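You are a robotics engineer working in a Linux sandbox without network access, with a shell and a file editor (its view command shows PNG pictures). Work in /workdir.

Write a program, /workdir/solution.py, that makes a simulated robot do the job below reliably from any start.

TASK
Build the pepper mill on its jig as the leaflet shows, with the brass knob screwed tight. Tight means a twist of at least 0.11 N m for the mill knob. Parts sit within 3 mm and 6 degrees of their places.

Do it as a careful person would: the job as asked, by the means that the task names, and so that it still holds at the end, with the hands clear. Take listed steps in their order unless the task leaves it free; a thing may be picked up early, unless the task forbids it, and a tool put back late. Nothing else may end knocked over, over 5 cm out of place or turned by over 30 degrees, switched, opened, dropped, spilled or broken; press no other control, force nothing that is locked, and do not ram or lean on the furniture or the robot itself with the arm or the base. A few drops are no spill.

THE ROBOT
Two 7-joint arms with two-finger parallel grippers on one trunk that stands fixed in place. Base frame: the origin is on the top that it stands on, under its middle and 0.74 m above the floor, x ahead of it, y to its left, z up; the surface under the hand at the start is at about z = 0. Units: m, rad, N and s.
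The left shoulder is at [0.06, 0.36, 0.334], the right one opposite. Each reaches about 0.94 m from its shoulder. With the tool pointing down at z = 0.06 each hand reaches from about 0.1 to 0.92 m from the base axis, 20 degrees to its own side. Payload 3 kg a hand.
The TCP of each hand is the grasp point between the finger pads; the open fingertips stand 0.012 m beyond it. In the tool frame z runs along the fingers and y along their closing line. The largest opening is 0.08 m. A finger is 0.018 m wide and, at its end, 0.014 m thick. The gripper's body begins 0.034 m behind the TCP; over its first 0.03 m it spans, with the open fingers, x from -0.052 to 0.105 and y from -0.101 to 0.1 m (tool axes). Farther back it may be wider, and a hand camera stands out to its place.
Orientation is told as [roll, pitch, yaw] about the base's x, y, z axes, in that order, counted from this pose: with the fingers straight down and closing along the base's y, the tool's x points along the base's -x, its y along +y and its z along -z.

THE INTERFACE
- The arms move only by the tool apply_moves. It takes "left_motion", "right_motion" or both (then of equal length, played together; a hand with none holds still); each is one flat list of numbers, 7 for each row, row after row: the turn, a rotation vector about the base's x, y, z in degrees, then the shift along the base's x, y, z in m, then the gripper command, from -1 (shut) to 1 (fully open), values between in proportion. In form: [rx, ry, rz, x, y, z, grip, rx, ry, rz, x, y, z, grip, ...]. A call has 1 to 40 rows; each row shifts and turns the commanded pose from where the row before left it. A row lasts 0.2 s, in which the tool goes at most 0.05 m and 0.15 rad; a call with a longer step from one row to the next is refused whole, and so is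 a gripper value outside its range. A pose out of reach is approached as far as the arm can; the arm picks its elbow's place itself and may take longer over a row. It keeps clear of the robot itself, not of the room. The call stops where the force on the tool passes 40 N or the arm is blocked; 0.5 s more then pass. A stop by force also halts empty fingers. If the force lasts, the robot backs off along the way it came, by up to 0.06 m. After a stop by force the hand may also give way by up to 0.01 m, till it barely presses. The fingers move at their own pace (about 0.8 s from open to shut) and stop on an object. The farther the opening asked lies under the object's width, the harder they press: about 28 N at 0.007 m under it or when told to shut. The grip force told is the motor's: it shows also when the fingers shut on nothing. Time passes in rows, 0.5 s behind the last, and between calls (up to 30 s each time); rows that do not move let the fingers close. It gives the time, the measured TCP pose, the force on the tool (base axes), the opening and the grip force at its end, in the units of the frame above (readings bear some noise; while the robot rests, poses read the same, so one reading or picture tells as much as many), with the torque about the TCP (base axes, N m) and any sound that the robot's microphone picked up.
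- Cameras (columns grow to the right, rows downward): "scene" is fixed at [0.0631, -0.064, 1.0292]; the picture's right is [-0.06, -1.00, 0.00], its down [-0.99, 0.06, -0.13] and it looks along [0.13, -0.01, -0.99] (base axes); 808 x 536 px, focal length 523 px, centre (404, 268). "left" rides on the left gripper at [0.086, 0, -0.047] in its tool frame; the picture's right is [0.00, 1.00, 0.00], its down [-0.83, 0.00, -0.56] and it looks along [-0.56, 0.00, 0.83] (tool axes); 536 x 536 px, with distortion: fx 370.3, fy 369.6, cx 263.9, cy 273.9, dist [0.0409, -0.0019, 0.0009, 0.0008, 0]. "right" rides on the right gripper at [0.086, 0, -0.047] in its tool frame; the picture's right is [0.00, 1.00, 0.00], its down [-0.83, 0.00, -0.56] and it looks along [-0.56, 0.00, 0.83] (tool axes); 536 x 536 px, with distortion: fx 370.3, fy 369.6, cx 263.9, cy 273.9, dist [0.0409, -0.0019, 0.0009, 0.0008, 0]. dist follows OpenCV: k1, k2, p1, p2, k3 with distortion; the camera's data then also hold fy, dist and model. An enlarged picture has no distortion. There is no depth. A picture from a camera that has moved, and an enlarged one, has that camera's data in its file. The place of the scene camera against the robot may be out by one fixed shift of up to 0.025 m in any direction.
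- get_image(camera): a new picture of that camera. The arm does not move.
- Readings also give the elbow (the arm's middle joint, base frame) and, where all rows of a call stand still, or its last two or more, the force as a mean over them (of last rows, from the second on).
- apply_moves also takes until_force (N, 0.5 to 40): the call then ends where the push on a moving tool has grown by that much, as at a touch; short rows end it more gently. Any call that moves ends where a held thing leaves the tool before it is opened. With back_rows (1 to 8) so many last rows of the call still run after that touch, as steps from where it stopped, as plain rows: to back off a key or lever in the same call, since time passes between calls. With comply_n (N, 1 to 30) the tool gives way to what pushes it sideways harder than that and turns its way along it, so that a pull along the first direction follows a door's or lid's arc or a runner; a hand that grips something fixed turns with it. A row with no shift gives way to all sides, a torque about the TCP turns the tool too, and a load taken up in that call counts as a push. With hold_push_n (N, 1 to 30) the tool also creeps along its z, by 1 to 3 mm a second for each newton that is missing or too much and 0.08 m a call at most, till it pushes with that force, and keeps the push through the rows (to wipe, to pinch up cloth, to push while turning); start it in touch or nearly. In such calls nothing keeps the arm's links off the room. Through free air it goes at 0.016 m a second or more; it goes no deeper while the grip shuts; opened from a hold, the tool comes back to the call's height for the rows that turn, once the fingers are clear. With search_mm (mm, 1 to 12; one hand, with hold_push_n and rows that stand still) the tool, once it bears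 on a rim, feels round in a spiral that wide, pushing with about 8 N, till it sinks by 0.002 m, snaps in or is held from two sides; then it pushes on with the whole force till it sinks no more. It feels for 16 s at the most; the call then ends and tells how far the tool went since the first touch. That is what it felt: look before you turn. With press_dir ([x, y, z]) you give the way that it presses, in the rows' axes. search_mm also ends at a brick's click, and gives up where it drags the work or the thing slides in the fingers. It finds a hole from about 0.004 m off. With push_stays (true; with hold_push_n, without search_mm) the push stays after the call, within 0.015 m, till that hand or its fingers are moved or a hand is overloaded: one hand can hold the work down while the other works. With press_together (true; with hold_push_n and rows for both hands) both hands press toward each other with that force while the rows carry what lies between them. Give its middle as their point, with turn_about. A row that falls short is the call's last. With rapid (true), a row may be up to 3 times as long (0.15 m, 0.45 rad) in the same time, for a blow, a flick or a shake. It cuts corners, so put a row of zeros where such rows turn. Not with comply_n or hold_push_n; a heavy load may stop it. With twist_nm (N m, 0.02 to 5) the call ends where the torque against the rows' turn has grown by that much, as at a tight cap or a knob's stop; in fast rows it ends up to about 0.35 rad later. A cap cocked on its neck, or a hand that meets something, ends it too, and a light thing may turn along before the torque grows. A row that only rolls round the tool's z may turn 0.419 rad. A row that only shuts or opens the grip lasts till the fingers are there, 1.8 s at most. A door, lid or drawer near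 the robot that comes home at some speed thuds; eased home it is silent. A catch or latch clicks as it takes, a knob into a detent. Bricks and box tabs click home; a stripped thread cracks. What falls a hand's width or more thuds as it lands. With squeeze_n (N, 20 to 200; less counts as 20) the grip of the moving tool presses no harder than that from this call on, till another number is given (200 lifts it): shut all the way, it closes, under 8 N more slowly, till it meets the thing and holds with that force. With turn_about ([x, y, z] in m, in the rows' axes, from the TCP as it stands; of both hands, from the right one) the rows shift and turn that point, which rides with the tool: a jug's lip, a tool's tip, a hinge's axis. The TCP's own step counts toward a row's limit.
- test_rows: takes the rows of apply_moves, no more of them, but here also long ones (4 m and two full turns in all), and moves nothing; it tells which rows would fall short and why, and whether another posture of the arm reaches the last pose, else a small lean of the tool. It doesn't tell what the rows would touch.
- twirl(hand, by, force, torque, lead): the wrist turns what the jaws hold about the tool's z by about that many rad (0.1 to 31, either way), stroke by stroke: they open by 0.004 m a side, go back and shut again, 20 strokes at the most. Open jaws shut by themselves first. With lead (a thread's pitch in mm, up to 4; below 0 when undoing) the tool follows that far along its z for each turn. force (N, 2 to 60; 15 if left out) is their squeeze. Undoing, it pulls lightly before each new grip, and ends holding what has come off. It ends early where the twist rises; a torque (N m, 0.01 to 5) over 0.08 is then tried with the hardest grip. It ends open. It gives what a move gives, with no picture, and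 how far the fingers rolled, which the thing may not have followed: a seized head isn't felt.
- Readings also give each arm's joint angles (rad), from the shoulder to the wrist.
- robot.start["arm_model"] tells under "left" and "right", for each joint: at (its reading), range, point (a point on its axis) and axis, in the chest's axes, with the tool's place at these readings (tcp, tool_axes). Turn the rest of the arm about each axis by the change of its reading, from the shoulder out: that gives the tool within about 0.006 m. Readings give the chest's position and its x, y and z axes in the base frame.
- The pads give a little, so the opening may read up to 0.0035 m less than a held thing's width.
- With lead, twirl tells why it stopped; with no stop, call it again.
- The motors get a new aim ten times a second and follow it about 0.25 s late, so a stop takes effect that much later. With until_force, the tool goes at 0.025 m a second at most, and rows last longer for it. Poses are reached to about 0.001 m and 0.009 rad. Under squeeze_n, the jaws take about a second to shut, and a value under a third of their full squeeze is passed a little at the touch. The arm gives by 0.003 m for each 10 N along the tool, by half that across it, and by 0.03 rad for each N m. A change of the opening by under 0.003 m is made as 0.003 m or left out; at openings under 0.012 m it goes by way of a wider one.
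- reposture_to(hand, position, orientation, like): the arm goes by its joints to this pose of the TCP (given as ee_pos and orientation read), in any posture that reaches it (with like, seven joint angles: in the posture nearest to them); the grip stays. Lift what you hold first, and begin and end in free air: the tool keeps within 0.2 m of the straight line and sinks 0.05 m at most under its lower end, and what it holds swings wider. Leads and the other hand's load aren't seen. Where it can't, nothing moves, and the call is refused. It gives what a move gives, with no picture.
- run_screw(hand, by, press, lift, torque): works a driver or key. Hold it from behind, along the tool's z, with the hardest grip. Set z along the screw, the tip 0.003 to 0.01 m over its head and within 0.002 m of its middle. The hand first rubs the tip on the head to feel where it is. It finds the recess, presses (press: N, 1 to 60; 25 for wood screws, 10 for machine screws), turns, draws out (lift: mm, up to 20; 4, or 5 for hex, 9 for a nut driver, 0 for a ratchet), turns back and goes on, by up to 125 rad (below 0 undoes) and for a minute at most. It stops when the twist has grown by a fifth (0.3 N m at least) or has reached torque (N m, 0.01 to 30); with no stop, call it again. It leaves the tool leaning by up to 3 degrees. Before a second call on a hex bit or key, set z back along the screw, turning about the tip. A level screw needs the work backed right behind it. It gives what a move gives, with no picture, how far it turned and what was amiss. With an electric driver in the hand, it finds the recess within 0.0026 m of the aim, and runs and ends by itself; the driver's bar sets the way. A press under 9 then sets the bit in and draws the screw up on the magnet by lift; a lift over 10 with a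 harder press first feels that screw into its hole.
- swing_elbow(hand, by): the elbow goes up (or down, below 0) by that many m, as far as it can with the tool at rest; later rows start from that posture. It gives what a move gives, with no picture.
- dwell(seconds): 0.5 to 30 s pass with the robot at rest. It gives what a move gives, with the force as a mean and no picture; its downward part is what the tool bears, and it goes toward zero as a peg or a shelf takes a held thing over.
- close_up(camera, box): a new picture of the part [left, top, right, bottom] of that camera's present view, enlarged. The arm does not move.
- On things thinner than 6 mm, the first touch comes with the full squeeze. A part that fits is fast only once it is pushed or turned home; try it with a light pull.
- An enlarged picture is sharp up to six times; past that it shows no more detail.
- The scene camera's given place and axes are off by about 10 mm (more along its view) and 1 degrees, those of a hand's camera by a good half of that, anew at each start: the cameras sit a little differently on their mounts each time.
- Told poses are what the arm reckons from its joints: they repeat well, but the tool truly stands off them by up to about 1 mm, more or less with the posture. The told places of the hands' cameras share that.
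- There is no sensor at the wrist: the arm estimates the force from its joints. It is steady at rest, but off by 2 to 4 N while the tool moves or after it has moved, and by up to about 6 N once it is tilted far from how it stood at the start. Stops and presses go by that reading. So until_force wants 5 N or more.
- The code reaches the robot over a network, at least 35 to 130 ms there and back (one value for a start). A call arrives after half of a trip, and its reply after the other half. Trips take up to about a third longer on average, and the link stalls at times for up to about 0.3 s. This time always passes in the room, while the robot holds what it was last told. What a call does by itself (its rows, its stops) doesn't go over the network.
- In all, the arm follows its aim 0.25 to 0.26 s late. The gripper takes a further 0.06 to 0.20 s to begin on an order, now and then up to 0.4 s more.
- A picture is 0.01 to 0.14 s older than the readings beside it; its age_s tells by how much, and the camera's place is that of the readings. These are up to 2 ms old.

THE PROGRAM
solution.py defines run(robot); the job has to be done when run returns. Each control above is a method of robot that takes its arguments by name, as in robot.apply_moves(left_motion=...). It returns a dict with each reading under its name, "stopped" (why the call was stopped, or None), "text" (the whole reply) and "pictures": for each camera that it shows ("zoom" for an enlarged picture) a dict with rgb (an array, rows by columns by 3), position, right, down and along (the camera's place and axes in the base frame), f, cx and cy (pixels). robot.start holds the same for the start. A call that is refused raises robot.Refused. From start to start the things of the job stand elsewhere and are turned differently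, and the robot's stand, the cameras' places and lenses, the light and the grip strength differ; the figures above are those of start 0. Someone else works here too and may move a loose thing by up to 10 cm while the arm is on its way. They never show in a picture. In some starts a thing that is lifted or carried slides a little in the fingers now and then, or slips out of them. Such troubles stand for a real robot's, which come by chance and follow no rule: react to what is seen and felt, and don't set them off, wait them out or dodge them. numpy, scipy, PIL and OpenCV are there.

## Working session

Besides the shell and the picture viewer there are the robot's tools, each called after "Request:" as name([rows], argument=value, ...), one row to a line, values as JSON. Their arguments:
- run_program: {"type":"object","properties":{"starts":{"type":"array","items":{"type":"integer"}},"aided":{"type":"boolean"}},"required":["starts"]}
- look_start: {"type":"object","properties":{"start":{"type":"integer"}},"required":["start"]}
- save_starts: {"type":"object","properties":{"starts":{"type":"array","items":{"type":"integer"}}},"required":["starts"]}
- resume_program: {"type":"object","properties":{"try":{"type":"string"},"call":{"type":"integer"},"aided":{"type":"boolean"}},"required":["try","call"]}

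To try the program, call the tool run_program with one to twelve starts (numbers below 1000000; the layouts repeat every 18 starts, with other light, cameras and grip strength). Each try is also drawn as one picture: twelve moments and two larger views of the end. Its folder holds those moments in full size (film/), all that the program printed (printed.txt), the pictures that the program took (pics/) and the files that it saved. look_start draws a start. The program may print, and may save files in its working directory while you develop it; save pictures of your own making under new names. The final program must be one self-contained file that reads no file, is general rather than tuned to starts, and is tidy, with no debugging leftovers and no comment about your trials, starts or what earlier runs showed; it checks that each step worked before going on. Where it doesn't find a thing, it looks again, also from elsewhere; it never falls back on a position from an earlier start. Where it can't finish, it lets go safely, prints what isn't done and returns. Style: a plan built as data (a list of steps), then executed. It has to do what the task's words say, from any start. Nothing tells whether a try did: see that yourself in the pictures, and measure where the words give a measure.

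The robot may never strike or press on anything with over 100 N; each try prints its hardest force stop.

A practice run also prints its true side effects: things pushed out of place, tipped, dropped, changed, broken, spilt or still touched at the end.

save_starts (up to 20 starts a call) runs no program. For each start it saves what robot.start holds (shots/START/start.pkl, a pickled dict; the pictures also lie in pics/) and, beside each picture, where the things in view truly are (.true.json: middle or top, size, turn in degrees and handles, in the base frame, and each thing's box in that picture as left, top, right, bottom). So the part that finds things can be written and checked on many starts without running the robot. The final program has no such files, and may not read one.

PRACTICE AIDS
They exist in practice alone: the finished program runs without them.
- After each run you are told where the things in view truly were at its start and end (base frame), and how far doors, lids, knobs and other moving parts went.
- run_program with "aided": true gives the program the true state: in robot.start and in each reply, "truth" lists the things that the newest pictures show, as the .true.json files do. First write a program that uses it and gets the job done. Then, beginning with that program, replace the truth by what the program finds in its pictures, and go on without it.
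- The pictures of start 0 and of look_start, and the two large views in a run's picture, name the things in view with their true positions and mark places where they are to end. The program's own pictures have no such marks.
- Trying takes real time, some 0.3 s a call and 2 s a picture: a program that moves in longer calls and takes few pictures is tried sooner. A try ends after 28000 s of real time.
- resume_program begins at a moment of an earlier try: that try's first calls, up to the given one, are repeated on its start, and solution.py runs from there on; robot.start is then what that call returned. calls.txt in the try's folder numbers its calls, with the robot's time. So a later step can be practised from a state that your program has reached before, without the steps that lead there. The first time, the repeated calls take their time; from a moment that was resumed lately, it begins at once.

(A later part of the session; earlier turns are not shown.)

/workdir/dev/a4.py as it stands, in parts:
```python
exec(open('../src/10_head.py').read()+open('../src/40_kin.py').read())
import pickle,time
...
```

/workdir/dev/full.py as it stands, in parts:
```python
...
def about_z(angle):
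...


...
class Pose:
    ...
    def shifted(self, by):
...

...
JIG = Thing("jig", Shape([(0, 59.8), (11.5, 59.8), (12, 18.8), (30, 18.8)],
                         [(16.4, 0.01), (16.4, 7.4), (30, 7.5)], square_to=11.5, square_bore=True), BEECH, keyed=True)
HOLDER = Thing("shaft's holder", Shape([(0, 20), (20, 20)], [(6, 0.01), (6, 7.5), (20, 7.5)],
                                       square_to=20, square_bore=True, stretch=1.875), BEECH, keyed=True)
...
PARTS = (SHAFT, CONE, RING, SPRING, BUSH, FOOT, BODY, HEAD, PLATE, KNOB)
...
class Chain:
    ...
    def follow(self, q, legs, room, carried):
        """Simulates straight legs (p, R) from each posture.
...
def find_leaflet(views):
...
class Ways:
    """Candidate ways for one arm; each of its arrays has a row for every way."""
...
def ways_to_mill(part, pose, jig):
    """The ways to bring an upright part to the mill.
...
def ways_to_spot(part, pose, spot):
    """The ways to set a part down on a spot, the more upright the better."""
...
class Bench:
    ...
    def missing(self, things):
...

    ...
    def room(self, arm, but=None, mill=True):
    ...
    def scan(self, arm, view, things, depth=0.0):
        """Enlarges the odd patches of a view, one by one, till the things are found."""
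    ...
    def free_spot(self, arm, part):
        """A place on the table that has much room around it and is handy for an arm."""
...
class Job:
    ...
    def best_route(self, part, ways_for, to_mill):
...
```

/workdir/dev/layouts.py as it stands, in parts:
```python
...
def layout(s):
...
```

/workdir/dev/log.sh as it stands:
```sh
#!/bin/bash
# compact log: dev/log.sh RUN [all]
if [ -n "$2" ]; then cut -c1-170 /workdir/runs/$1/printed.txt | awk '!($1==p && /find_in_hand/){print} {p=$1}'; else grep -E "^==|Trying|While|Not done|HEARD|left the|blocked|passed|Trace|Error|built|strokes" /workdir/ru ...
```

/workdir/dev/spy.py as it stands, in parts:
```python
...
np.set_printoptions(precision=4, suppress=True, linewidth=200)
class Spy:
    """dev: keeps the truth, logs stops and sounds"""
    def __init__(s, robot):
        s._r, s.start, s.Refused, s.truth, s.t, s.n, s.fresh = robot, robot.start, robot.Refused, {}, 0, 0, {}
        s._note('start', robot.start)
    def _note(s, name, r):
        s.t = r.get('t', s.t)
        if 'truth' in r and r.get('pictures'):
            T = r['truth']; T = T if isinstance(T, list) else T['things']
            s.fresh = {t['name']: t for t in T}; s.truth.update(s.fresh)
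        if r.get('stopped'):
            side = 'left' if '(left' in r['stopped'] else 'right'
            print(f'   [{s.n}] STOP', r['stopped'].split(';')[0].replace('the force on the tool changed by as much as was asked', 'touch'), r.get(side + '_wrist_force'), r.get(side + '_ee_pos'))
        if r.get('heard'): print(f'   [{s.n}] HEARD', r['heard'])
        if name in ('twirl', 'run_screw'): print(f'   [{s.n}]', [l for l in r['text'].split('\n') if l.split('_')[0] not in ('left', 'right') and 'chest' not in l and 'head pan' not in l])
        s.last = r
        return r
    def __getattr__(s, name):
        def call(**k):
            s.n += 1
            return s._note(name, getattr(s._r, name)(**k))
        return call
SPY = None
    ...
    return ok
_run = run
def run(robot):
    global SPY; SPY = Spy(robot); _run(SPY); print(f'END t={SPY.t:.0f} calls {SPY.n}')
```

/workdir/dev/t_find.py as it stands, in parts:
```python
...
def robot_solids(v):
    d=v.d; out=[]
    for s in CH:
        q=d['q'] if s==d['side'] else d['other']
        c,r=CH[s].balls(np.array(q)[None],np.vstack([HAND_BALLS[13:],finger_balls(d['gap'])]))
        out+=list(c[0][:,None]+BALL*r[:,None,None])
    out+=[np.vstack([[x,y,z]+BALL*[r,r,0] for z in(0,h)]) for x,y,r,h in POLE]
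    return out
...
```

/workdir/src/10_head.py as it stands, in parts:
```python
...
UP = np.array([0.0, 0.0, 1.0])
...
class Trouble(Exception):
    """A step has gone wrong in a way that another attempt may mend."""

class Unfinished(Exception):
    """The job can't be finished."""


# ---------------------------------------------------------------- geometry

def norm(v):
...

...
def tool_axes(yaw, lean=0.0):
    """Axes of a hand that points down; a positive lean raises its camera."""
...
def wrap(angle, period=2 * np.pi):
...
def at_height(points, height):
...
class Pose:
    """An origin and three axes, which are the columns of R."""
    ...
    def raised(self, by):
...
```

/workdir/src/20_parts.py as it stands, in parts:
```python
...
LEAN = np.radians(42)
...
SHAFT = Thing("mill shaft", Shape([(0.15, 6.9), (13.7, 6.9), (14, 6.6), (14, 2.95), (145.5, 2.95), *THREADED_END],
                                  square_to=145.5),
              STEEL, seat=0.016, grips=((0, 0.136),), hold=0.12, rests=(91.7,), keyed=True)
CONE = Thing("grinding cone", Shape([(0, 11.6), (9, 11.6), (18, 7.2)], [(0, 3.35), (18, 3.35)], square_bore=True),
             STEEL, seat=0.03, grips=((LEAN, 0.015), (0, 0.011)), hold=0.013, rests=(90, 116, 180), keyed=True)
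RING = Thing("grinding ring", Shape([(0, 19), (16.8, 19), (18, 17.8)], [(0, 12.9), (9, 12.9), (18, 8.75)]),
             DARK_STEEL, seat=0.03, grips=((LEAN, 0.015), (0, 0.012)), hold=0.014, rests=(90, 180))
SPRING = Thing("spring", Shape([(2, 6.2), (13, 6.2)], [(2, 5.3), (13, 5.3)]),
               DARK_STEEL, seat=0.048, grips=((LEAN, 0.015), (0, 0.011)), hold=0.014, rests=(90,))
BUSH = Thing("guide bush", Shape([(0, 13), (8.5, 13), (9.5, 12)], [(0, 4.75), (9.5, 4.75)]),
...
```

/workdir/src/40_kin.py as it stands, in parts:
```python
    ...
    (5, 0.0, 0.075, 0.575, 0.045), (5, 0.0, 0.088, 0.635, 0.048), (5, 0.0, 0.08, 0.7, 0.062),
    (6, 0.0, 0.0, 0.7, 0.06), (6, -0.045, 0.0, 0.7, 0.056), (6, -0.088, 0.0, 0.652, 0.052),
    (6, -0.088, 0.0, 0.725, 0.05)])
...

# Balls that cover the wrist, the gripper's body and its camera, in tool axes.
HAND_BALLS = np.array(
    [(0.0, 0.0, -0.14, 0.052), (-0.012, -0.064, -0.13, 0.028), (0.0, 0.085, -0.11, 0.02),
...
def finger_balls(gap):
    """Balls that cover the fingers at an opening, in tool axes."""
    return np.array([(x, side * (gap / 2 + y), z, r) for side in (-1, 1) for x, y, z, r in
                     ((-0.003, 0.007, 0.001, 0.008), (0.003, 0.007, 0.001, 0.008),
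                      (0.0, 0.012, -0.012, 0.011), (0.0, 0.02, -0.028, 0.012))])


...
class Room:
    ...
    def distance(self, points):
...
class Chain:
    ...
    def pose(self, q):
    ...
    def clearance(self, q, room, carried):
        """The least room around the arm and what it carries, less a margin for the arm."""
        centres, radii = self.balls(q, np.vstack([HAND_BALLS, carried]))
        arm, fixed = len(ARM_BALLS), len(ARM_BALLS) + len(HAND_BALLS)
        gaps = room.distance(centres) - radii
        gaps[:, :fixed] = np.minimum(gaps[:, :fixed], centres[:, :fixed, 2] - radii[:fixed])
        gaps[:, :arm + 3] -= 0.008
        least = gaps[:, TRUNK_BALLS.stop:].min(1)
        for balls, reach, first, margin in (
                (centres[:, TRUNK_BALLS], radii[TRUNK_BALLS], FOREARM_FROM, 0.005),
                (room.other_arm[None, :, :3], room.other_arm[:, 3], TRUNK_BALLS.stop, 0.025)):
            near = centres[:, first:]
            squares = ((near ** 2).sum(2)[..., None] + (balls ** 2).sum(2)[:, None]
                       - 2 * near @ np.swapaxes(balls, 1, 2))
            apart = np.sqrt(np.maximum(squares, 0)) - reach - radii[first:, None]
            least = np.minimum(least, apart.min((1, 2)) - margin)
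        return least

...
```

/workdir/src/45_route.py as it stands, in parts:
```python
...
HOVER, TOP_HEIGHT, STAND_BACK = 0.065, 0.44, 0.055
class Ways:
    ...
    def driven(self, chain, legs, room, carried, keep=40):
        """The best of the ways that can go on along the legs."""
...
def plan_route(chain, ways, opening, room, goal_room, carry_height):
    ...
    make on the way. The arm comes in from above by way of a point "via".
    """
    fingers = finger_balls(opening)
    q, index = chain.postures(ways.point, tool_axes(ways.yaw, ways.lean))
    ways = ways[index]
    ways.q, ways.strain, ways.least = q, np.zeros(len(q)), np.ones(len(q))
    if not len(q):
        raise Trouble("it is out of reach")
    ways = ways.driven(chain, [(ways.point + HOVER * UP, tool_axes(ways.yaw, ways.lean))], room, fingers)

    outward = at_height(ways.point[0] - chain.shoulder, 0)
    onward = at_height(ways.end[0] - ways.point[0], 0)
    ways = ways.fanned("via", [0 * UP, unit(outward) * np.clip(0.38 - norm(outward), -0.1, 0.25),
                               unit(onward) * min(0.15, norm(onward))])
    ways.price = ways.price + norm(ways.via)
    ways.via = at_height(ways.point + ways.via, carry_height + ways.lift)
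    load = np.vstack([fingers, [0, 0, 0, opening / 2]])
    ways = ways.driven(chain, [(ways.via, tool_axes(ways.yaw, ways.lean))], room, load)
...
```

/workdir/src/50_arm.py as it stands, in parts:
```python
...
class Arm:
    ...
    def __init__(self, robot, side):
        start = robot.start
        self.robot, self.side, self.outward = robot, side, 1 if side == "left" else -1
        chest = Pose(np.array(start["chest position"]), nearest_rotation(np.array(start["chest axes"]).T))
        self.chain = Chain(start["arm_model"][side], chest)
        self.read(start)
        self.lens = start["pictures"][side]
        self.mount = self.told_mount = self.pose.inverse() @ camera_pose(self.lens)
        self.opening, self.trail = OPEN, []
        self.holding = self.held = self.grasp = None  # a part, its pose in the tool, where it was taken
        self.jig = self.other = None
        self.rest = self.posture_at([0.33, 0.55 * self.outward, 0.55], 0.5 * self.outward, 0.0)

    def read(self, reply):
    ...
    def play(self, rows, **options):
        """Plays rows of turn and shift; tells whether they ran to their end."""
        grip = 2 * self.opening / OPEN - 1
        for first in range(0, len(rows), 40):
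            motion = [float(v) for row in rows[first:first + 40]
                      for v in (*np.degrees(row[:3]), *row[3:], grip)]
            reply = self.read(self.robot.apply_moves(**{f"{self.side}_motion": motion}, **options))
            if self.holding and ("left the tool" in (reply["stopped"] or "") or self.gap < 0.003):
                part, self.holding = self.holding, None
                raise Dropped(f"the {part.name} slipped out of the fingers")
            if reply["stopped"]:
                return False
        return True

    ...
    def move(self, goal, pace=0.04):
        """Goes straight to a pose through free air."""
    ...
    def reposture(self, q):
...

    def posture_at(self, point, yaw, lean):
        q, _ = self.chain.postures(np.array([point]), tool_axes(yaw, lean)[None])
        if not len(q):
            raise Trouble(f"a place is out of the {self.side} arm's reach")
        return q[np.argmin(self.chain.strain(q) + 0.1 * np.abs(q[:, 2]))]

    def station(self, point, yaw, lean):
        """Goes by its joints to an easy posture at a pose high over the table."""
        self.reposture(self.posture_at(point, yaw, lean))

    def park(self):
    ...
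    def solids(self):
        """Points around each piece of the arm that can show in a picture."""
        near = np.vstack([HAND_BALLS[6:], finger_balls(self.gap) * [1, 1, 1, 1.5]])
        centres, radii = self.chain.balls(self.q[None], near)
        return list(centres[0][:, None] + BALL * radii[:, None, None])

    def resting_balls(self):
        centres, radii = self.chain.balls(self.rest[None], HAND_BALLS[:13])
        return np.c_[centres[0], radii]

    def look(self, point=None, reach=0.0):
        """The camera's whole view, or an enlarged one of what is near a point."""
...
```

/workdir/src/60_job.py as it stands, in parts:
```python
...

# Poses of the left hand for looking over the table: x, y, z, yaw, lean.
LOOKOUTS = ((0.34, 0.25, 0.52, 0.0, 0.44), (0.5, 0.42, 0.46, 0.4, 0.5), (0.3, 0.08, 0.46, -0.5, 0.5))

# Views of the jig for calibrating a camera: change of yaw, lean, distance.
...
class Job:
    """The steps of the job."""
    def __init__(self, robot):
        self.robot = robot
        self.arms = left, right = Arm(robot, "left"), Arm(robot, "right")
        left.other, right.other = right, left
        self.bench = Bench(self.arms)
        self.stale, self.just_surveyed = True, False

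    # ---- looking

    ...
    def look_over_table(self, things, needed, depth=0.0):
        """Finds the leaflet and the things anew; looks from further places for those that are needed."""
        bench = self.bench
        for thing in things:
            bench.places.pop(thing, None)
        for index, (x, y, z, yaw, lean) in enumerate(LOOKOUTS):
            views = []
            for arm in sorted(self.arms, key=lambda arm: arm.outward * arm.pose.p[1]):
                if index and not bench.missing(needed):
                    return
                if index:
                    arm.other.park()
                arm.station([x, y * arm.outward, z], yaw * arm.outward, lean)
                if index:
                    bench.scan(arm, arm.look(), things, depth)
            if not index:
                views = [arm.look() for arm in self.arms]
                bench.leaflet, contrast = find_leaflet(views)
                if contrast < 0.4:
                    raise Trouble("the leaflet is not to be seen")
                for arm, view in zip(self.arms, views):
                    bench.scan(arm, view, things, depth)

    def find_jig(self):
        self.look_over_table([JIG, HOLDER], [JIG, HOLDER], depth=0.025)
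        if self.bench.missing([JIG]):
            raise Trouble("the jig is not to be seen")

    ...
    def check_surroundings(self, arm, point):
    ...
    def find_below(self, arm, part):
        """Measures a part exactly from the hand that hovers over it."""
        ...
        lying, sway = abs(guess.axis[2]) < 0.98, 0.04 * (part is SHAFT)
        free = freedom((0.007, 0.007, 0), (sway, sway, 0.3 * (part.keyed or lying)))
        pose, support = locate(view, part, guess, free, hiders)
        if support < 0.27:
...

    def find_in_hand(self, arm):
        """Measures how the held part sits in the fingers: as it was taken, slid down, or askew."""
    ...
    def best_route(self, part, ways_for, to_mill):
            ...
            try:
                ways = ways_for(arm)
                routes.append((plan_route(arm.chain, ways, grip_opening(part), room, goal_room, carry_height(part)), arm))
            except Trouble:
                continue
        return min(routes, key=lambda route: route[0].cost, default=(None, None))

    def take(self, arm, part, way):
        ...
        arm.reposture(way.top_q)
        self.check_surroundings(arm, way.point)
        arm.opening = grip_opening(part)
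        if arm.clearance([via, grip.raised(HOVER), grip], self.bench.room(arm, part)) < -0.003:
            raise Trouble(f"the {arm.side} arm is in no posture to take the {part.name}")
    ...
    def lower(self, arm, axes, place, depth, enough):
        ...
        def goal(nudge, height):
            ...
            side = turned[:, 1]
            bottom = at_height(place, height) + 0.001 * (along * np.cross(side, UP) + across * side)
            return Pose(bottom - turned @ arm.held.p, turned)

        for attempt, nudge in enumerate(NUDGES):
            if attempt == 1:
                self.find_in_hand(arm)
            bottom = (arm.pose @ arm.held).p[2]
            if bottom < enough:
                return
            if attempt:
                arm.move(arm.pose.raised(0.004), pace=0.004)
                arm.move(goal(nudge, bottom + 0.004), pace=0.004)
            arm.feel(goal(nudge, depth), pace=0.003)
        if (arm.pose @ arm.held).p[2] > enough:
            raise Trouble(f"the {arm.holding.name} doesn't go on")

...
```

View /tmp/m.png

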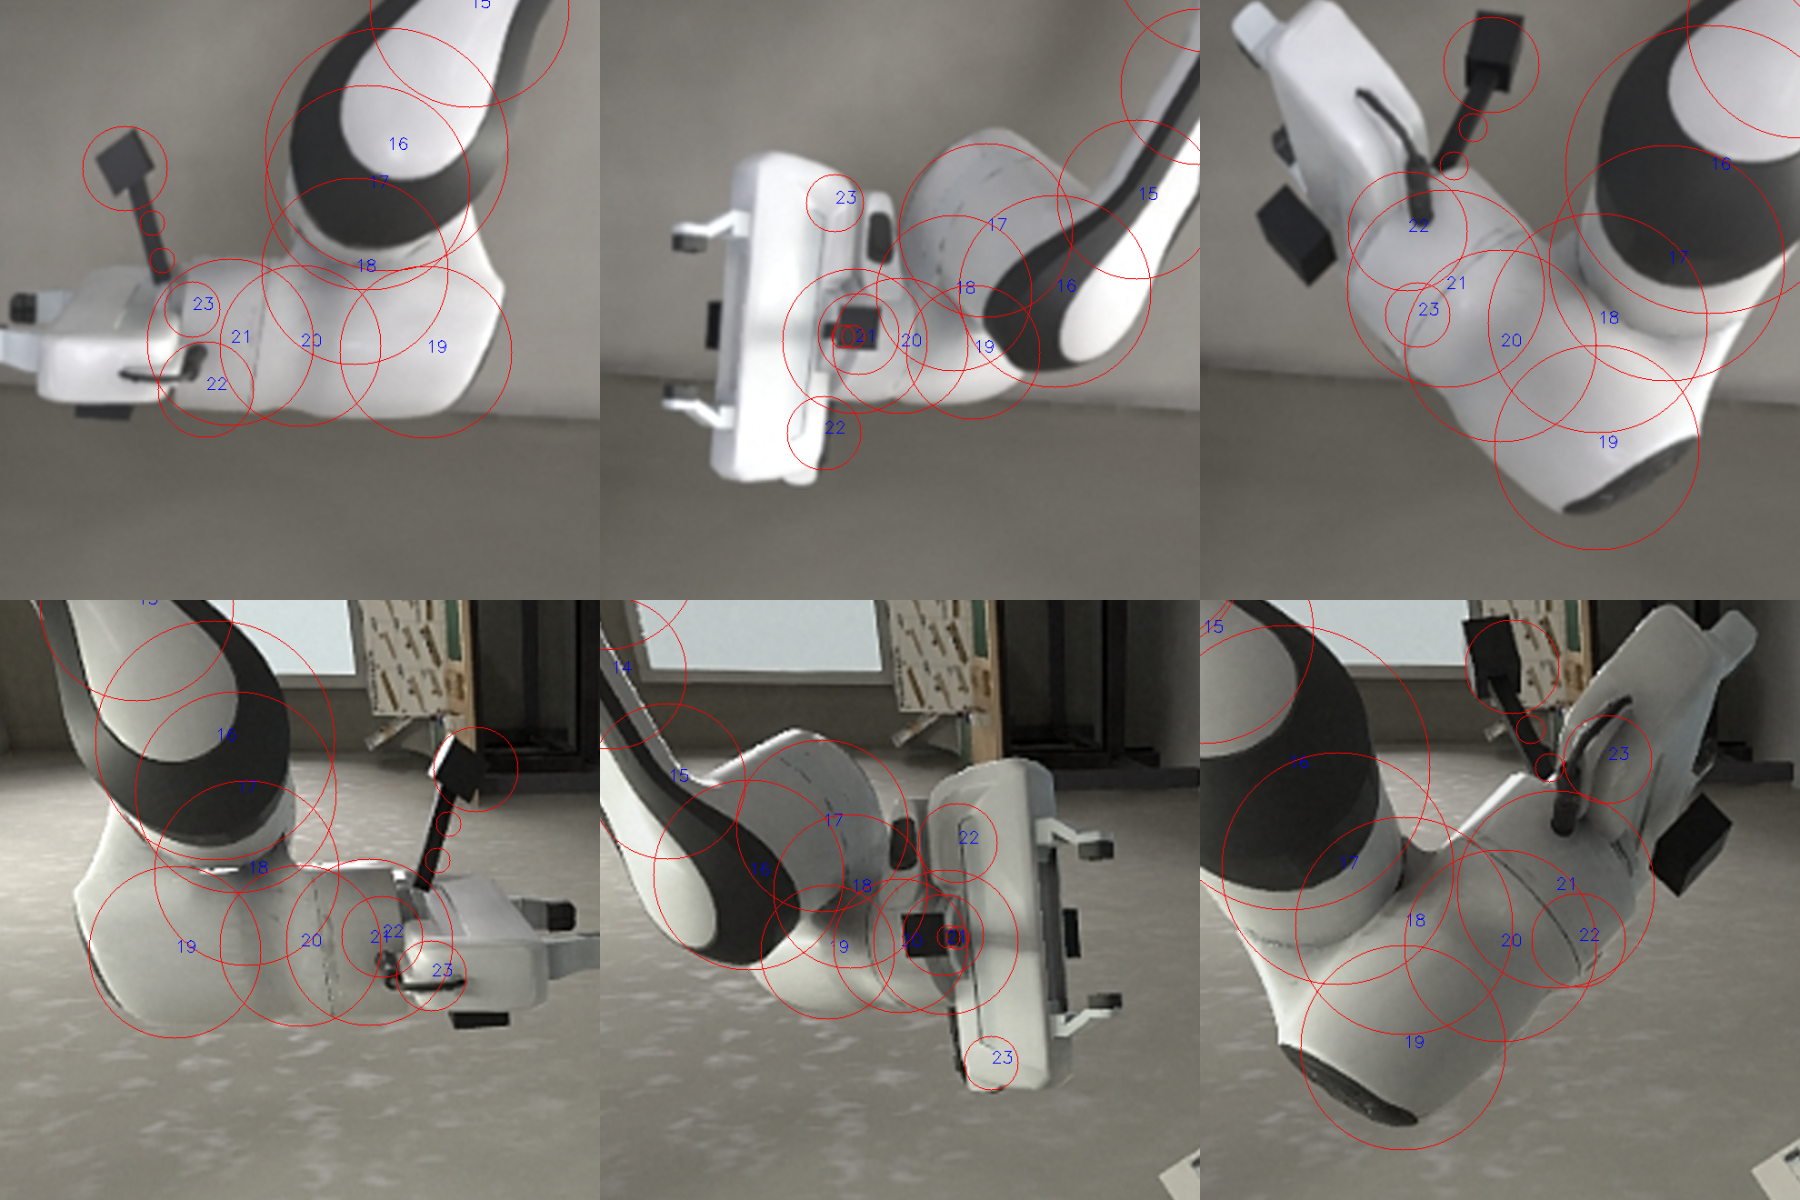

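```bash
cd /workdir; for r in runs/*; do grep -H -B3 -A2 "left the tool" $r/printed.txt | cut -c1-230 | head -8; done; grep -H -i "slid" runs/*/printed.txt | head
```

```text
runs/004_start5/printed.txt-guide bush 0.025 28.6 [0.5902, -0.2881, 0.0133]
runs/004_start5/printed.txt:STOP stopped in row 10 (right hand): the held thing left the tool; the commanded pose is now the measured one
runs/004_start5/printed.txt-mill body 0.0476 26.4 [0.3281, 0.1773, 0.0504]
runs/004_start5/printed.txt-drive plate 0.0289 25.8 [0.2811, 0.3076, 0.0124]
runs/010_start11/printed.txt-left cost 0.00 lean 42 yaw -150->-150 least 0.032
runs/010_start11/printed.txt-   [202] STOP stopped in row 18 (left hand): the force on the tool changed by as much as was asked; the commanded pose now lies on the row's line, as far along as the tool got [-0.6, 2.8, 0.5] [0.2, 0.
runs/010_start11/printed.txt-gripped False 0.0432 [0.     0.0004 0.0045]
runs/010_start11/printed.txt:   [204] STOP stopped in row 3 (left hand): the held thing left the tool; the commanded pose is now the measured one [0.2, 2.3, 0.5] [0.3, 0.3, 0.4]
runs/010_start11/printed.txt-Traceback (most recent call last):
runs/010_start11/printed.txt-  File "<frozen runpy>", line 203, in _run_module_as_main
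```

```bash
cd /workdir; python3 - <<'E'
def sub(f,*pairs):
    s=open(f).read()
    for a,b in pairs:
        assert s.count(a)==1,(f,a,s.count(a)); s=s.replace(a,b)
    open(f,'w').write(s)
s=open('src/40_kin.py').read()
old=s[s.index('# Balls that cover the wrist'):s.index('POLE = ')]
sub('src/40_kin.py',(old,'''# Balls that cover the wrist, the camera and the gripper's body, in tool axes.
WRIST_BALLS = [(0.0, 0.0, -0.14, 0.052)] + [(0.0, side * y, z, r) for side in (-1, 1) for y, z, r in
                                            ((0.06, -0.145, 0.03), (0.085, -0.105, 0.02))]
CAMERA_BALLS = [(0.093, 0.0, -0.068, 0.025), (0.065, 0.0, -0.086, 0.008), (0.045, 0.0, -0.094, 0.008)]
PALM_BALLS = ([(0.0, y, -0.08, 0.026) for y in np.linspace(-0.08, 0.08, 7)]
              + [(x, y, -0.047, 0.011) for x in (-0.01, 0.01) for y in np.linspace(-0.093, 0.093, 13)]
              + [(-0.044, y, z, 0.009) for y in (-0.011, 0.011) for z in (-0.056, -0.079)])
HAND_BALLS = np.array(WRIST_BALLS + CAMERA_BALLS + PALM_BALLS)

'''),("(6, 0.0, 0.0, 0.7, 0.06)","(6, 0.0, 0.0, 0.7, 0.064)"),
("((-0.003, 0.007, 0.001, 0.008), (0.003, 0.007, 0.001, 0.008),","((-0.004, 0.007, 0.005, 0.0095), (0.004, 0.007, 0.005, 0.0095),"),
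("gaps[:, :arm + 3] -= 0.008","gaps[:, :arm + len(WRIST_BALLS)] -= 0.008"))
sub('src/50_arm.py',("np.vstack([HAND_BALLS[6:], finger","np.vstack([PALM_BALLS, finger"),("HAND_BALLS[:13]","HAND_BALLS"),
('''            if reply["stopped"]:
                return False
''','''            if "blocked" in (reply["stopped"] or ""):
                raise Trouble(f"the {self.side} arm was blocked")
            if reply["stopped"]:
                return False
'''))
sub('src/45_route.py',("    ways = ways.driven(chain, [(ways.point + HOVER * UP, tool_axes(ways.yaw, ways.lean))], room, fingers)\n",
"    axes = tool_axes(ways.yaw, ways.lean)\n    ways = ways.driven(chain, [(ways.point, axes), (ways.point + HOVER * UP, axes)], room, fingers)\n"))
sub('src/20_parts.py',("((LEAN, 0.015), (0, 0.011)), hold=0.013, rests=(90, 116","((LEAN, 0.015),), hold=0.013, rests=(90, 116"),
("((LEAN, 0.015), (0, 0.012))","((LEAN, 0.015),)"),("((LEAN, 0.015), (0, 0.011)), hold=0.014","((LEAN, 0.015),), hold=0.014"),
("((LEAN, 0.015), (0, 0.011)), hold=0.013","((LEAN, 0.015),), hold=0.013"))
s=open('src/60_job.py').read()
old=s[s.index("        for index, (x, y, z, yaw, lean) in enumerate(LOOKOUTS):"):s.index("    def find_jig")]
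sub('src/60_job.py',(old,'''        for arm in sorted(self.arms, key=lambda arm: arm.outward * arm.pose.p[1]):
            arm.station(*OVERVIEW, mirrored=True)
        views = [arm.look() for arm in self.arms]
        bench.leaflet, contrast = find_leaflet(views)
        if contrast < 0.4:
            raise Trouble("the leaflet is not to be seen")
        for arm, view in zip(self.arms, views):
            bench.scan(arm, view, things, depth)
        for arm, lookout in itertools.product(self.arms, LOOKOUTS):
            if bench.missing(needed):
                arm.other.park()
                arm.station(*lookout, mirrored=True)
                bench.scan(arm, arm.look(), things, depth)

'''),
('''# Poses of the left hand for looking over the table: x, y, z, yaw, lean.
LOOKOUTS = ((0.34, 0.25, 0.52, 0.0, 0.44), (0.5, 0.42, 0.46, 0.4, 0.5), (0.3, 0.08, 0.46, -0.5, 0.5))
''','''# Poses of the left hand for looking over the table: place, yaw, lean.
OVERVIEW = (0.34, 0.25, 0.52), 0.0, 0.44
LOOKOUTS = ((0.5, 0.42, 0.46), 0.4, 0.5), ((0.3, 0.08, 0.46), -0.5, 0.5)
'''),
("(sway, sway, 0.3 * (part.keyed or lying))","(sway, sway, 0.3 if lying or part is SHAFT else 0.8 * part.keyed)"),
('''            if attempt == 1:
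                self.find_in_hand(arm)
            bottom = (arm.pose @ arm.held).p[2]
            if bottom < enough:
                return
            if attempt:
                arm.move(arm.pose.raised(0.004), pace=0.004)
                arm.move(goal(nudge, bottom + 0.004), pace=0.004)
''','''            if attempt == 1 and bottom() > enough:
                self.find_in_hand(arm)
            if bottom() < enough:
                return
            if attempt:
                arm.move(arm.pose.raised(0.004), pace=0.004)
                arm.move(goal(nudge, bottom()), pace=0.004)
'''),
("        if (arm.pose @ arm.held).p[2] > enough:\n","        if bottom() > enough:\n"),
('''            bottom = at_height(place, height) + 0.001 * (along * np.cross(side, UP) + across * side)
            return Pose(bottom - turned @ arm.held.p, turned)
''','''            point = at_height(place, height) + 0.001 * (along * np.cross(side, UP) + across * side)
            return Pose(point - turned @ arm.held.p, turned)

        def bottom():
            return (arm.pose @ arm.held).p[2]
'''),
("        self.stale, self.just_surveyed = True, False\n","        self.stale, self.just_surveyed = True, False\n        self.tried = []  # part, arm and yaw of every grasp so far\n"),
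("                ways = ways_for(arm)\n","""                ways = ways_for(arm)
                for yaw in (yaw for *grasp, yaw in self.tried if grasp == [part, arm]):
                    ways.price = ways.price + 0.7 * (np.abs(wrap(ways.yaw - yaw)) < 0.6)
"""),
("        self.check_surroundings(arm, way.point)\n        if part is SHAFT or","        self.check_surroundings(arm, way.point)\n        self.tried.append((part, arm, way.yaw))\n        if part is SHAFT or"),
)
sub('src/50_arm.py',('''    def posture_at(self, point, yaw, lean):
''','''    def posture_at(self, point, yaw, lean, mirrored=False):
        """An easy posture for a pose; a mirrored one is told as for the left hand."""
        if mirrored:
            point, yaw = np.multiply(point, [1, self.outward, 1]), yaw * self.outward
'''),('''    def station(self, point, yaw, lean):
        """Goes by its joints to an easy posture at a pose high over the table."""
        self.reposture(self.posture_at(point, yaw, lean))
''','''    def station(self, point, yaw, lean, mirrored=False):
        """Goes by its joints to a pose high over the table."""
        self.reposture(self.posture_at(point, yaw, lean, mirrored))
'''),("self.posture_at([0.33, 0.55 * self.outward, 0.55], 0.5 * self.outward, 0.0)","self.posture_at((0.33, 0.55, 0.55), 0.5, 0.0, mirrored=True)"))
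sub('src/10_head.py',('''

class Unfinished(Exception):
    """The job can't be finished."""
''',''))
sub('dev/spy.py',("class Spy:","""_print = print; _LOG = None
def print(*a, **k):
    global _LOG
    _LOG = _LOG or open('log.txt', 'w'); _print(*a, file=_LOG, flush=True)
    if str(a[0]).startswith(('Not done', 'The pepper', 'END')): _print(str(a[0])[:60])
class Spy:"""),
("            s.fresh = {t['name']: t for t in T}; s.truth.update(s.fresh)\n","""            s.fresh = {t['name']: t for t in T}
            for k, t in s.fresh.items():
                o = s.truth.get(k)
                if o and s.watch and (norm(np.subtract(o['centre'], t['centre'])) > .01 or abs(o['tilt'] - t['tilt']) > 10): print(f'   [{s.n}] TRUTH {k} {t["centre"]} tilt {t["tilt"]} yaw {t["yaw"]}')
            s.truth.update(s.fresh)
"""),("        s._note('start', robot.start)","        s.watch = False; s._note('start', robot.start)"),
("_run = run\n","""_over = Job.look_over_table
def look_over_table(self, *a, **k):
    SPY.watch = True; print(f'  survey t={SPY.t:.0f}')
    try: return _over(self, *a, **k)
    finally: SPY.watch = False
Job.look_over_table = look_over_table
_run = run
"""))
s=open('dev/log.sh').read().replace('printed.txt','log.txt').replace('|strokes','|rose to|TRUTH|route False').replace('"^==|','"^END|'); open('dev/log.sh','w').write(s)
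E
sed -i 's/HAND_BALLS\[13:\]/PALM_BALLS/' dev/t_find.py; dev/build.sh dev/spy.py; ls dev; sed -n 1,40p dev/t_route.py 2>/dev/null
```

```text
a1.py
a2.py
a3.py
a4.py
base.py
build.sh
data.py
e1.py
e2.py
e3.py
e4.py
e5.py
e6.py
full.py
kin.py
layouts.py
log.sh
m1.py
mont.py
p_block.py
spy.py
t_arm.py
t_cal.py
t_dims.py
t_find.py
t_fit.py
t_hand.py
t_hold.py
t_id.py
t_jig.py
t_plan.py
t_sp.py
t_touch.py
vis0.py
```

```bash
cd /workdir/dev; cat layouts.py | head -30; cat t_plan.py | head -50; ls ../shots
```

```text
import json,glob,pickle,numpy as np
def layout(s):
    T={}
    for f in glob.glob(f'/workdir/shots/{s}/pics/*.true.json'):
        d=json.load(open(f))
        for t in (d if isinstance(d,list) else d['things']): T[t['name']]=t
    return T,pickle.load(open(f'/workdir/shots/{s}/start.pkl','rb'))
import sys,time
from full import *
from layouts import layout
np.set_printoptions(precision=3,suppress=True,linewidth=200)
rng=np.random.default_rng(0)
def one(s,jitter=0):
    T,st=layout(s)
    C={h:Chain(st['arm_model'][h],Pose(np.array([0,0,.334]))) for h in('left','right')}
    park={}
    for h,sg in(('left',1),('right',-1)):
        q,_=C[h].postures(np.array([[.33,sg*.55,.55]]),tool_axes(np.array([sg*.5]),np.array([0.])))
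        q=q[np.argmin(C[h].strain(q)+.05*abs(q[:,2]))]; c,r=C[h].balls(q[None],HAND_BALLS[:13]); park[h]=np.c_[c[0],r]
    L=T['mill leaflet']; yaw=np.radians(L['yaw']+90); R=about_z(yaw); leaf=Pose(np.array([*L['centre'][:2],0])-R[:,0]*.0965,R)
    sh=np.array(T['mill shaft']['centre']); jig=np.array([sh[0]-.08,sh[1]-.29,0])
    left={p:Pose(np.array([*T[p.name]['centre'][:2],0.006*(p is SHAFT)]),about_z(np.radians(T[p.name]['yaw']))) for p in PARTS if p.name in T}
    for p in list(left):
        pl=left.pop(p); t0=time.time()
        if jitter and p is not SHAFT:
            a=rng.uniform(0,7); pl=pl.shifted(jitter*np.array([np.cos(a),np.sin(a),0]))
        posts=POLE+[(*v.p[:2],k.radius,k.height) for k,v in left.items()]
        blocks=[(Pose(jig),np.array([.056,.056]),.012),(Pose(at_height(sh,0)),np.array([.019,.036]),.021)]
        rows=[(k,lean,h,y) for k,(lean,h) in enumerate(p.grips) for y in (pl.yaw+np.arange(4)*QUARTER if p is SHAFT else np.arange(24)*np.pi/12)]
        k,lean,h,y=np.array(rows).T
        turns=(-pl.yaw+np.arange(4)*QUARTER) if p.keyed else np.arange(12)*np.pi/6
        endz=np.maximum(p.seat+h,TIP_HEIGHT-np.where(lean>0,.09,.03)) if p is not SHAFT else p.seat+h
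        W=Ways(price=k*1.5,point=pl.p+h[:,None]*UP,yaw=y,lean=lean,end=at_height(np.tile(jig,(len(k),1)),endz),end_lean=lean,lift=h,turns=np.tile(turns,(len(k),1)))
        out=[]
        for hnd,o in(('left','right'),('right','left')):
            stack=[(*jig[:2],.03,.03)]+([] if p is SHAFT else [(*jig[:2],.005,.177),(*jig[:2],.03,p.seat)])
            try:
                w=plan_route(C[hnd],W,min(.08,2*p.radius+.014),Room(posts+stack,blocks,leaf,park[o]),Room(posts,blocks,leaf,park[o]),.08 if p is SHAFT else .19)
                out.append((w.cost,f"{hnd} cost {w.cost:.2f} lean {np.degrees(w.lean):.0f} yaw {np.degrees(wrap(w.yaw)):.0f}->{np.degrees(wrap(w.end_yaw)):.0f} least {w.least:.3f} strain {w.strain:.2f} via {norm((w.via-w.point)[:2]):.2f} q {w.top_q}"))
            except Trouble as e: pass
        print(s,p.name,pl.p[:2],min(out)[1] if out else 'NONE!!!!',len(out),f'{time.time()-t0:.1f}s',flush=True)
for s in map(int,sys.argv[2:]): one(s,float(sys.argv[1]))
0
1
10
11
12
13
14
15
16
17
2
3
4
5
6
7
8
9
```

```bash
cd /workdir/dev; cat > t_plan.py <<'E'
import sys,time,types
from data import *
from layouts import layout
def job_of(s):
    T,st=layout(s); job=Job(types.SimpleNamespace(start=st)); b=job.bench
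    L=T['mill leaflet']; R=about_z(np.radians(L['yaw']+90)); b.leaflet=Pose(np.array([*L['centre'][:2],0])-R[:,0]*.0965,R)
    sh=np.array(T['mill shaft']['centre']); b.places[JIG]=jig=Pose(np.array([sh[0]-.08,sh[1]-.29,0])); b.places[HOLDER]=Pose(at_height(sh,0))
    for a in job.arms: a.jig=jig
    for p in PARTS:
        if p.name in T: b.places[p]=Pose(np.array([*T[p.name]['centre'][:2],0.006*(p is SHAFT)]),about_z(np.radians(T[p.name]['yaw'])))
    return job
def tell(w,a): return a and f'{a.side} cost {w.cost:.2f} lean {np.degrees(w.lean):.0f}->{np.degrees(w.end_lean):.0f} yaw {np.degrees(wrap(w.yaw)):.0f}->{np.degrees(wrap(w.end_yaw)):.0f} least {w.least:.3f} end {w.end}'
if __name__=='__main__':
  rng=np.random.default_rng(int(sys.argv[2]))
  for s in map(int,sys.argv[2:]):
    job=job_of(s); b=job.bench
    for p in PARTS:
        if p in b.places:
            t0=time.time(); pose=b.places[p]
            if float(sys.argv[1]) and p is not SHAFT:
                for _ in range(20):
                    a=rng.uniform(0,7); new=pose.shifted(float(sys.argv[1])*np.array([np.cos(a),np.sin(a),0]))
                    if b.room(job.arms[0],p).distance(new.p+.005*UP)>p.radius+.015 and abs(new.p[1])<.57: pose=b.places[p]=new; break
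            w,a=job.best_route(p,lambda arm:ways_to_mill(p,pose,arm.jig),True)
            if not a:
                w,a=job.best_route(p,lambda arm:ways_to_spot(p,pose,b.free_spot(arm,p)),False); print(s,p.name,pose.p,'SHIFT',tell(w,a),f'{time.time()-t0:.0f}s',flush=True)
            elif w.cost>.8: print(s,p.name,pose.p,tell(w,a),f'{time.time()-t0:.0f}s',flush=True)
            del b.places[p]
        b.built.append(p)
E
export OMP_NUM_THREADS=1; (timeout 560 python3 t_plan.py 0 0 1 2 3 4 5 6 7 8 > /tmp/a.txt 2>&1 &); timeout 560 python3 t_plan.py 0 9 10 11 12 13 14 15 16 17 > /tmp/b.txt 2>&1; sleep 5; cat /tmp/a.txt /tmp/b.txt
```

```text
0 grinding ring [ 0.474 -0.092  0.   ] SHIFT None 3s
0 drive plate [0.095 0.186 0.   ] left cost 2.01 lean 42->42 yaw -45->-9 least 0.015 end [ 0.34 -0.08  0.17] 1s
1 grinding cone [0.174 0.243 0.   ] right cost 2.22 lean 42->42 yaw -15->-5 least 0.001 end [0.34  0.02  0.086] 1s
1 grinding ring [ 0.171 -0.21   0.   ] right cost 0.86 lean 42->42 yaw 60->60 least 0.008 end [0.34  0.02  0.086] 1s
1 mill knob [ 0.34  -0.333  0.   ] left cost 0.81 lean 0->0 yaw -15->-15 least 0.018 end [0.34  0.02  0.178] 1s
2 mill head [ 0.435 -0.207  0.   ] right cost 1.53 lean 0->0 yaw 0->0 least 0.024 end [ 0.34  -0.13   0.146] 1s
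2 drive plate [0.592 0.174 0.   ] SHIFT left cost 1.58 lean -20->-20 yaw -90->-150 least 0.008 end [0.28  0.16  0.014] 2s
4 grinding ring [0.266 0.043 0.   ] right cost 1.03 lean 42->42 yaw 105->105 least 0.006 end [ 0.34  -0.03   0.086] 0s
4 mill knob [ 0.287 -0.378  0.   ] SHIFT right cost 0.75 lean 42->42 yaw 30->30 least 0.018 end [ 0.38  -0.22   0.015] 3s
5 drive plate [0.281 0.308 0.   ] right cost 1.31 lean 0->0 yaw -75->-93 least 0.010 end [0.34  0.02  0.167] 1s
6 grinding cone [ 0.398 -0.038  0.   ] SHIFT right cost 0.38 lean 20->20 yaw 15->15 least 0.017 end [ 0.4   -0.36   0.015] 3s
6 grinding ring [ 0.059 -0.19   0.   ] left cost 1.59 lean 42->42 yaw 30->30 least 0.006 end [ 0.29  -0.03   0.086] 1s
6 guide bush [0.188 0.027 0.   ] right cost 1.27 lean 42->42 yaw 75->75 least 0.004 end [ 0.29  -0.03   0.086] 1s
6 mill knob [ 0.147 -0.189  0.   ] SHIFT left cost 0.76 lean 20->20 yaw 30->-30 least 0.019 end [0.24  0.16  0.014] 3s
8 spring [ 0.233 -0.073  0.   ] left cost 2.41 lean 42->42 yaw 120->-180 least 0.012 end [0.34  0.02  0.086] 0s
8 drive plate [0.099 0.169 0.   ] right cost 1.72 lean 42->42 yaw -30->-16 least 0.018 end [0.34 0.02 0.17] 1s
9 mill knob [ 0.275 -0.299  0.   ] left cost 1.03 lean 0->0 yaw 75->75 least 0.013 end [ 0.34  -0.08   0.178] 1s
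10 mill knob [ 0.155 -0.465  0.   ] SHIFT right cost 2.18 lean 42->42 yaw -45->105 least 0.017 end [0.3   0.    0.015] 2s
12 mill shaft [0.37  0.36  0.006] left cost 0.80 lean 0->0 yaw -90->-90 least 0.064 end [0.29  0.07  0.152] 1s
12 grinding cone [0.304 0.363 0.   ] left cost 1.34 lean 42->42 yaw 60->30 least 0.004 end [0.29  0.07  0.086] 1s
12 grinding ring [0.137 0.076 0.   ] right cost 0.96 lean 42->42 yaw 60->60 least 0.010 end [0.29  0.07  0.086] 1s
12 spring [0.557 0.329 0.   ] SHIFT left cost 2.06 lean -20->-20 yaw -90->-150 least 0.005 end [ 0.32  -0.12   0.014] 2s
12 mill head [ 0.425 -0.009  0.   ] left cost 0.89 lean 42->42 yaw -135->-105 least 0.008 end [0.29  0.07  0.138] 2s
12 mill knob [ 0.07  -0.145  0.   ] SHIFT left cost 1.69 lean 42->42 yaw 0->0 least 0.011 end [0.24  0.26  0.015] 3s
13 grinding cone [0.444 0.065 0.   ] SHIFT right cost 0.31 lean 0->0 yaw 15->45 least 0.020 end [ 0.36  -0.18   0.015] 3s
13 spring [0.266 0.243 0.   ] left cost 1.22 lean 42->42 yaw 30->30 least 0.005 end [0.34  0.12  0.086] 1s
13 drive plate [0.307 0.27  0.   ] right cost 0.99 lean 0->0 yaw -105->-110 least 0.010 end [0.34  0.12  0.167] 1s
14 spring [0.241 0.099 0.   ] left cost 1.20 lean 42->42 yaw 90->90 least 0.008 end [0.34  0.07  0.086] 1s
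14 mill head [ 0.183 -0.328  0.   ] right cost 1.77 lean 42->42 yaw 0->0 least 0.010 end [0.34  0.07  0.138] 1s
14 drive plate [0.264 0.403 0.   ] left cost 1.60 lean 42->42 yaw 15->60 least 0.018 end [0.34 0.07 0.17] 1s
14 mill knob [ 0.123 -0.114  0.   ] left cost 0.95 lean 0->0 yaw 75->105 least 0.009 end [0.34  0.07  0.178] 1s
16 spring [ 0.25  -0.069  0.   ] right cost 1.90 lean 42->42 yaw 90->90 least 0.000 end [ 0.34  -0.08   0.086] 1s
16 drive plate [0.547 0.226 0.   ] left cost 1.55 lean 0->0 yaw -60->-71 least 0.004 end [ 0.34  -0.08   0.167] 1s
17 grinding cone [0.101 0.247 0.   ] SHIFT left cost 2.86 lean 55->55 yaw -60->-60 least 0.002 end [0.24  0.24  0.015] 2s
17 guide bush [ 0.43  -0.015  0.   ] SHIFT right cost 0.40 lean 0->0 yaw 0->0 least 0.012 end [ 0.4   -0.34   0.015] 3s
17 mill knob [ 0.27  -0.293  0.   ] left cost 0.85 lean 0->0 yaw 75->75 least 0.016 end [ 0.29  -0.03   0.178] 1s
```

```bash
cd /workdir/dev; cat > t_why.py <<'E'
from t_plan import *
import full
_d=Ways.driven
def d(self,chain,legs,room,carried,keep=40):
    q,least,strain=chain.follow(self.q,legs,room,carried)
    ok=least>0
    print('   ',len(self),'ok',ok.sum(),'lost',(least==-1).sum(),'best',least.max().round(3), sorted({(round(np.degrees(l)),round(np.degrees(wrap(y)))) for l,y in zip(self.lean[ok],self.yaw[ok])})[:14])
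    return _d(self,chain,legs,room,carried,keep)
Ways.driven=d
s=int(sys.argv[1]); job=job_of(s); b=job.bench; p=BY[sys.argv[2]]
for k in PARTS[:PARTS.index(p)]: b.places.pop(k,None); b.built.append(k)
print([b.free_spot(a,p) for a in job.arms])
print(tell(*job.best_route(p,lambda arm:ways_to_spot(p,b.places[p],b.free_spot(arm,p)),False)))
E
export OMP_NUM_THREADS=1; python3 t_why.py 0 grinding-ring
```

```text
[array([0.28, 0.24, 0.  ]), array([ 0.36, -0.38,  0.  ])]
    679 ok 30 lost 1 best 0.022 [(-20, -45), (-20, -30), (-10, -30), (-10, -15), (-10, 15), (0, -30), (0, -15), (0, 0), (0, 15), (20, -180), (20, 0), (20, 135), (20, 150), (20, 165)]
    90 ok 69 lost 7 best 0.038 [(-20, -45), (-20, -30), (-10, -30), (-10, -15), (-10, 15), (0, -30), (0, -15), (0, 0), (0, 15), (20, -180), (20, 0), (20, 135), (20, 150), (20, 165)]
    40 ok 38 lost 2 best 0.103 [(-20, -45), (-20, -30), (-10, -30), (-10, -15), (0, -30), (0, -15), (0, 0), (20, -180), (20, 0), (20, 135), (20, 150), (20, 165)]
    288 ok 68 lost 193 best 0.072 [(-20, -30), (-10, -15), (0, -30), (0, -15), (0, 0), (20, -180), (20, 135), (20, 150), (20, 165)]
    24 ok 0 lost 24 best -1.0 []
    754 ok 44 lost 5 best 0.022 [(-20, 15), (-20, 30), (-20, 45), (-10, -30), (-10, -15), (-10, 15), (-10, 30), (0, -30), (0, -15), (0, 0), (0, 15), (0, 30), (20, -180), (20, -165)]
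    120 ok 81 lost 23 best 0.044 [(-20, 15), (-20, 30), (-20, 45), (-10, -15), (-10, 15), (-10, 30), (0, -30), (0, -15), (0, 0), (0, 15), (0, 30), (20, -180), (20, -165), (20, -150)]
    40 ok 40 lost 0 best 0.107 [(-20, 15), (-20, 30), (-10, 15), (-10, 30), (0, -30), (0, -15), (0, 0), (0, 15), (0, 30), (20, -180), (20, -150), (20, 150), (20, 165)]
    288 ok 139 lost 63 best 0.085 [(-20, 30), (-10, 15), (-10, 30), (0, -15), (0, 0), (0, 15), (0, 30), (20, -150)]
    24 ok 0 lost 11 best -0.025 []
None
```

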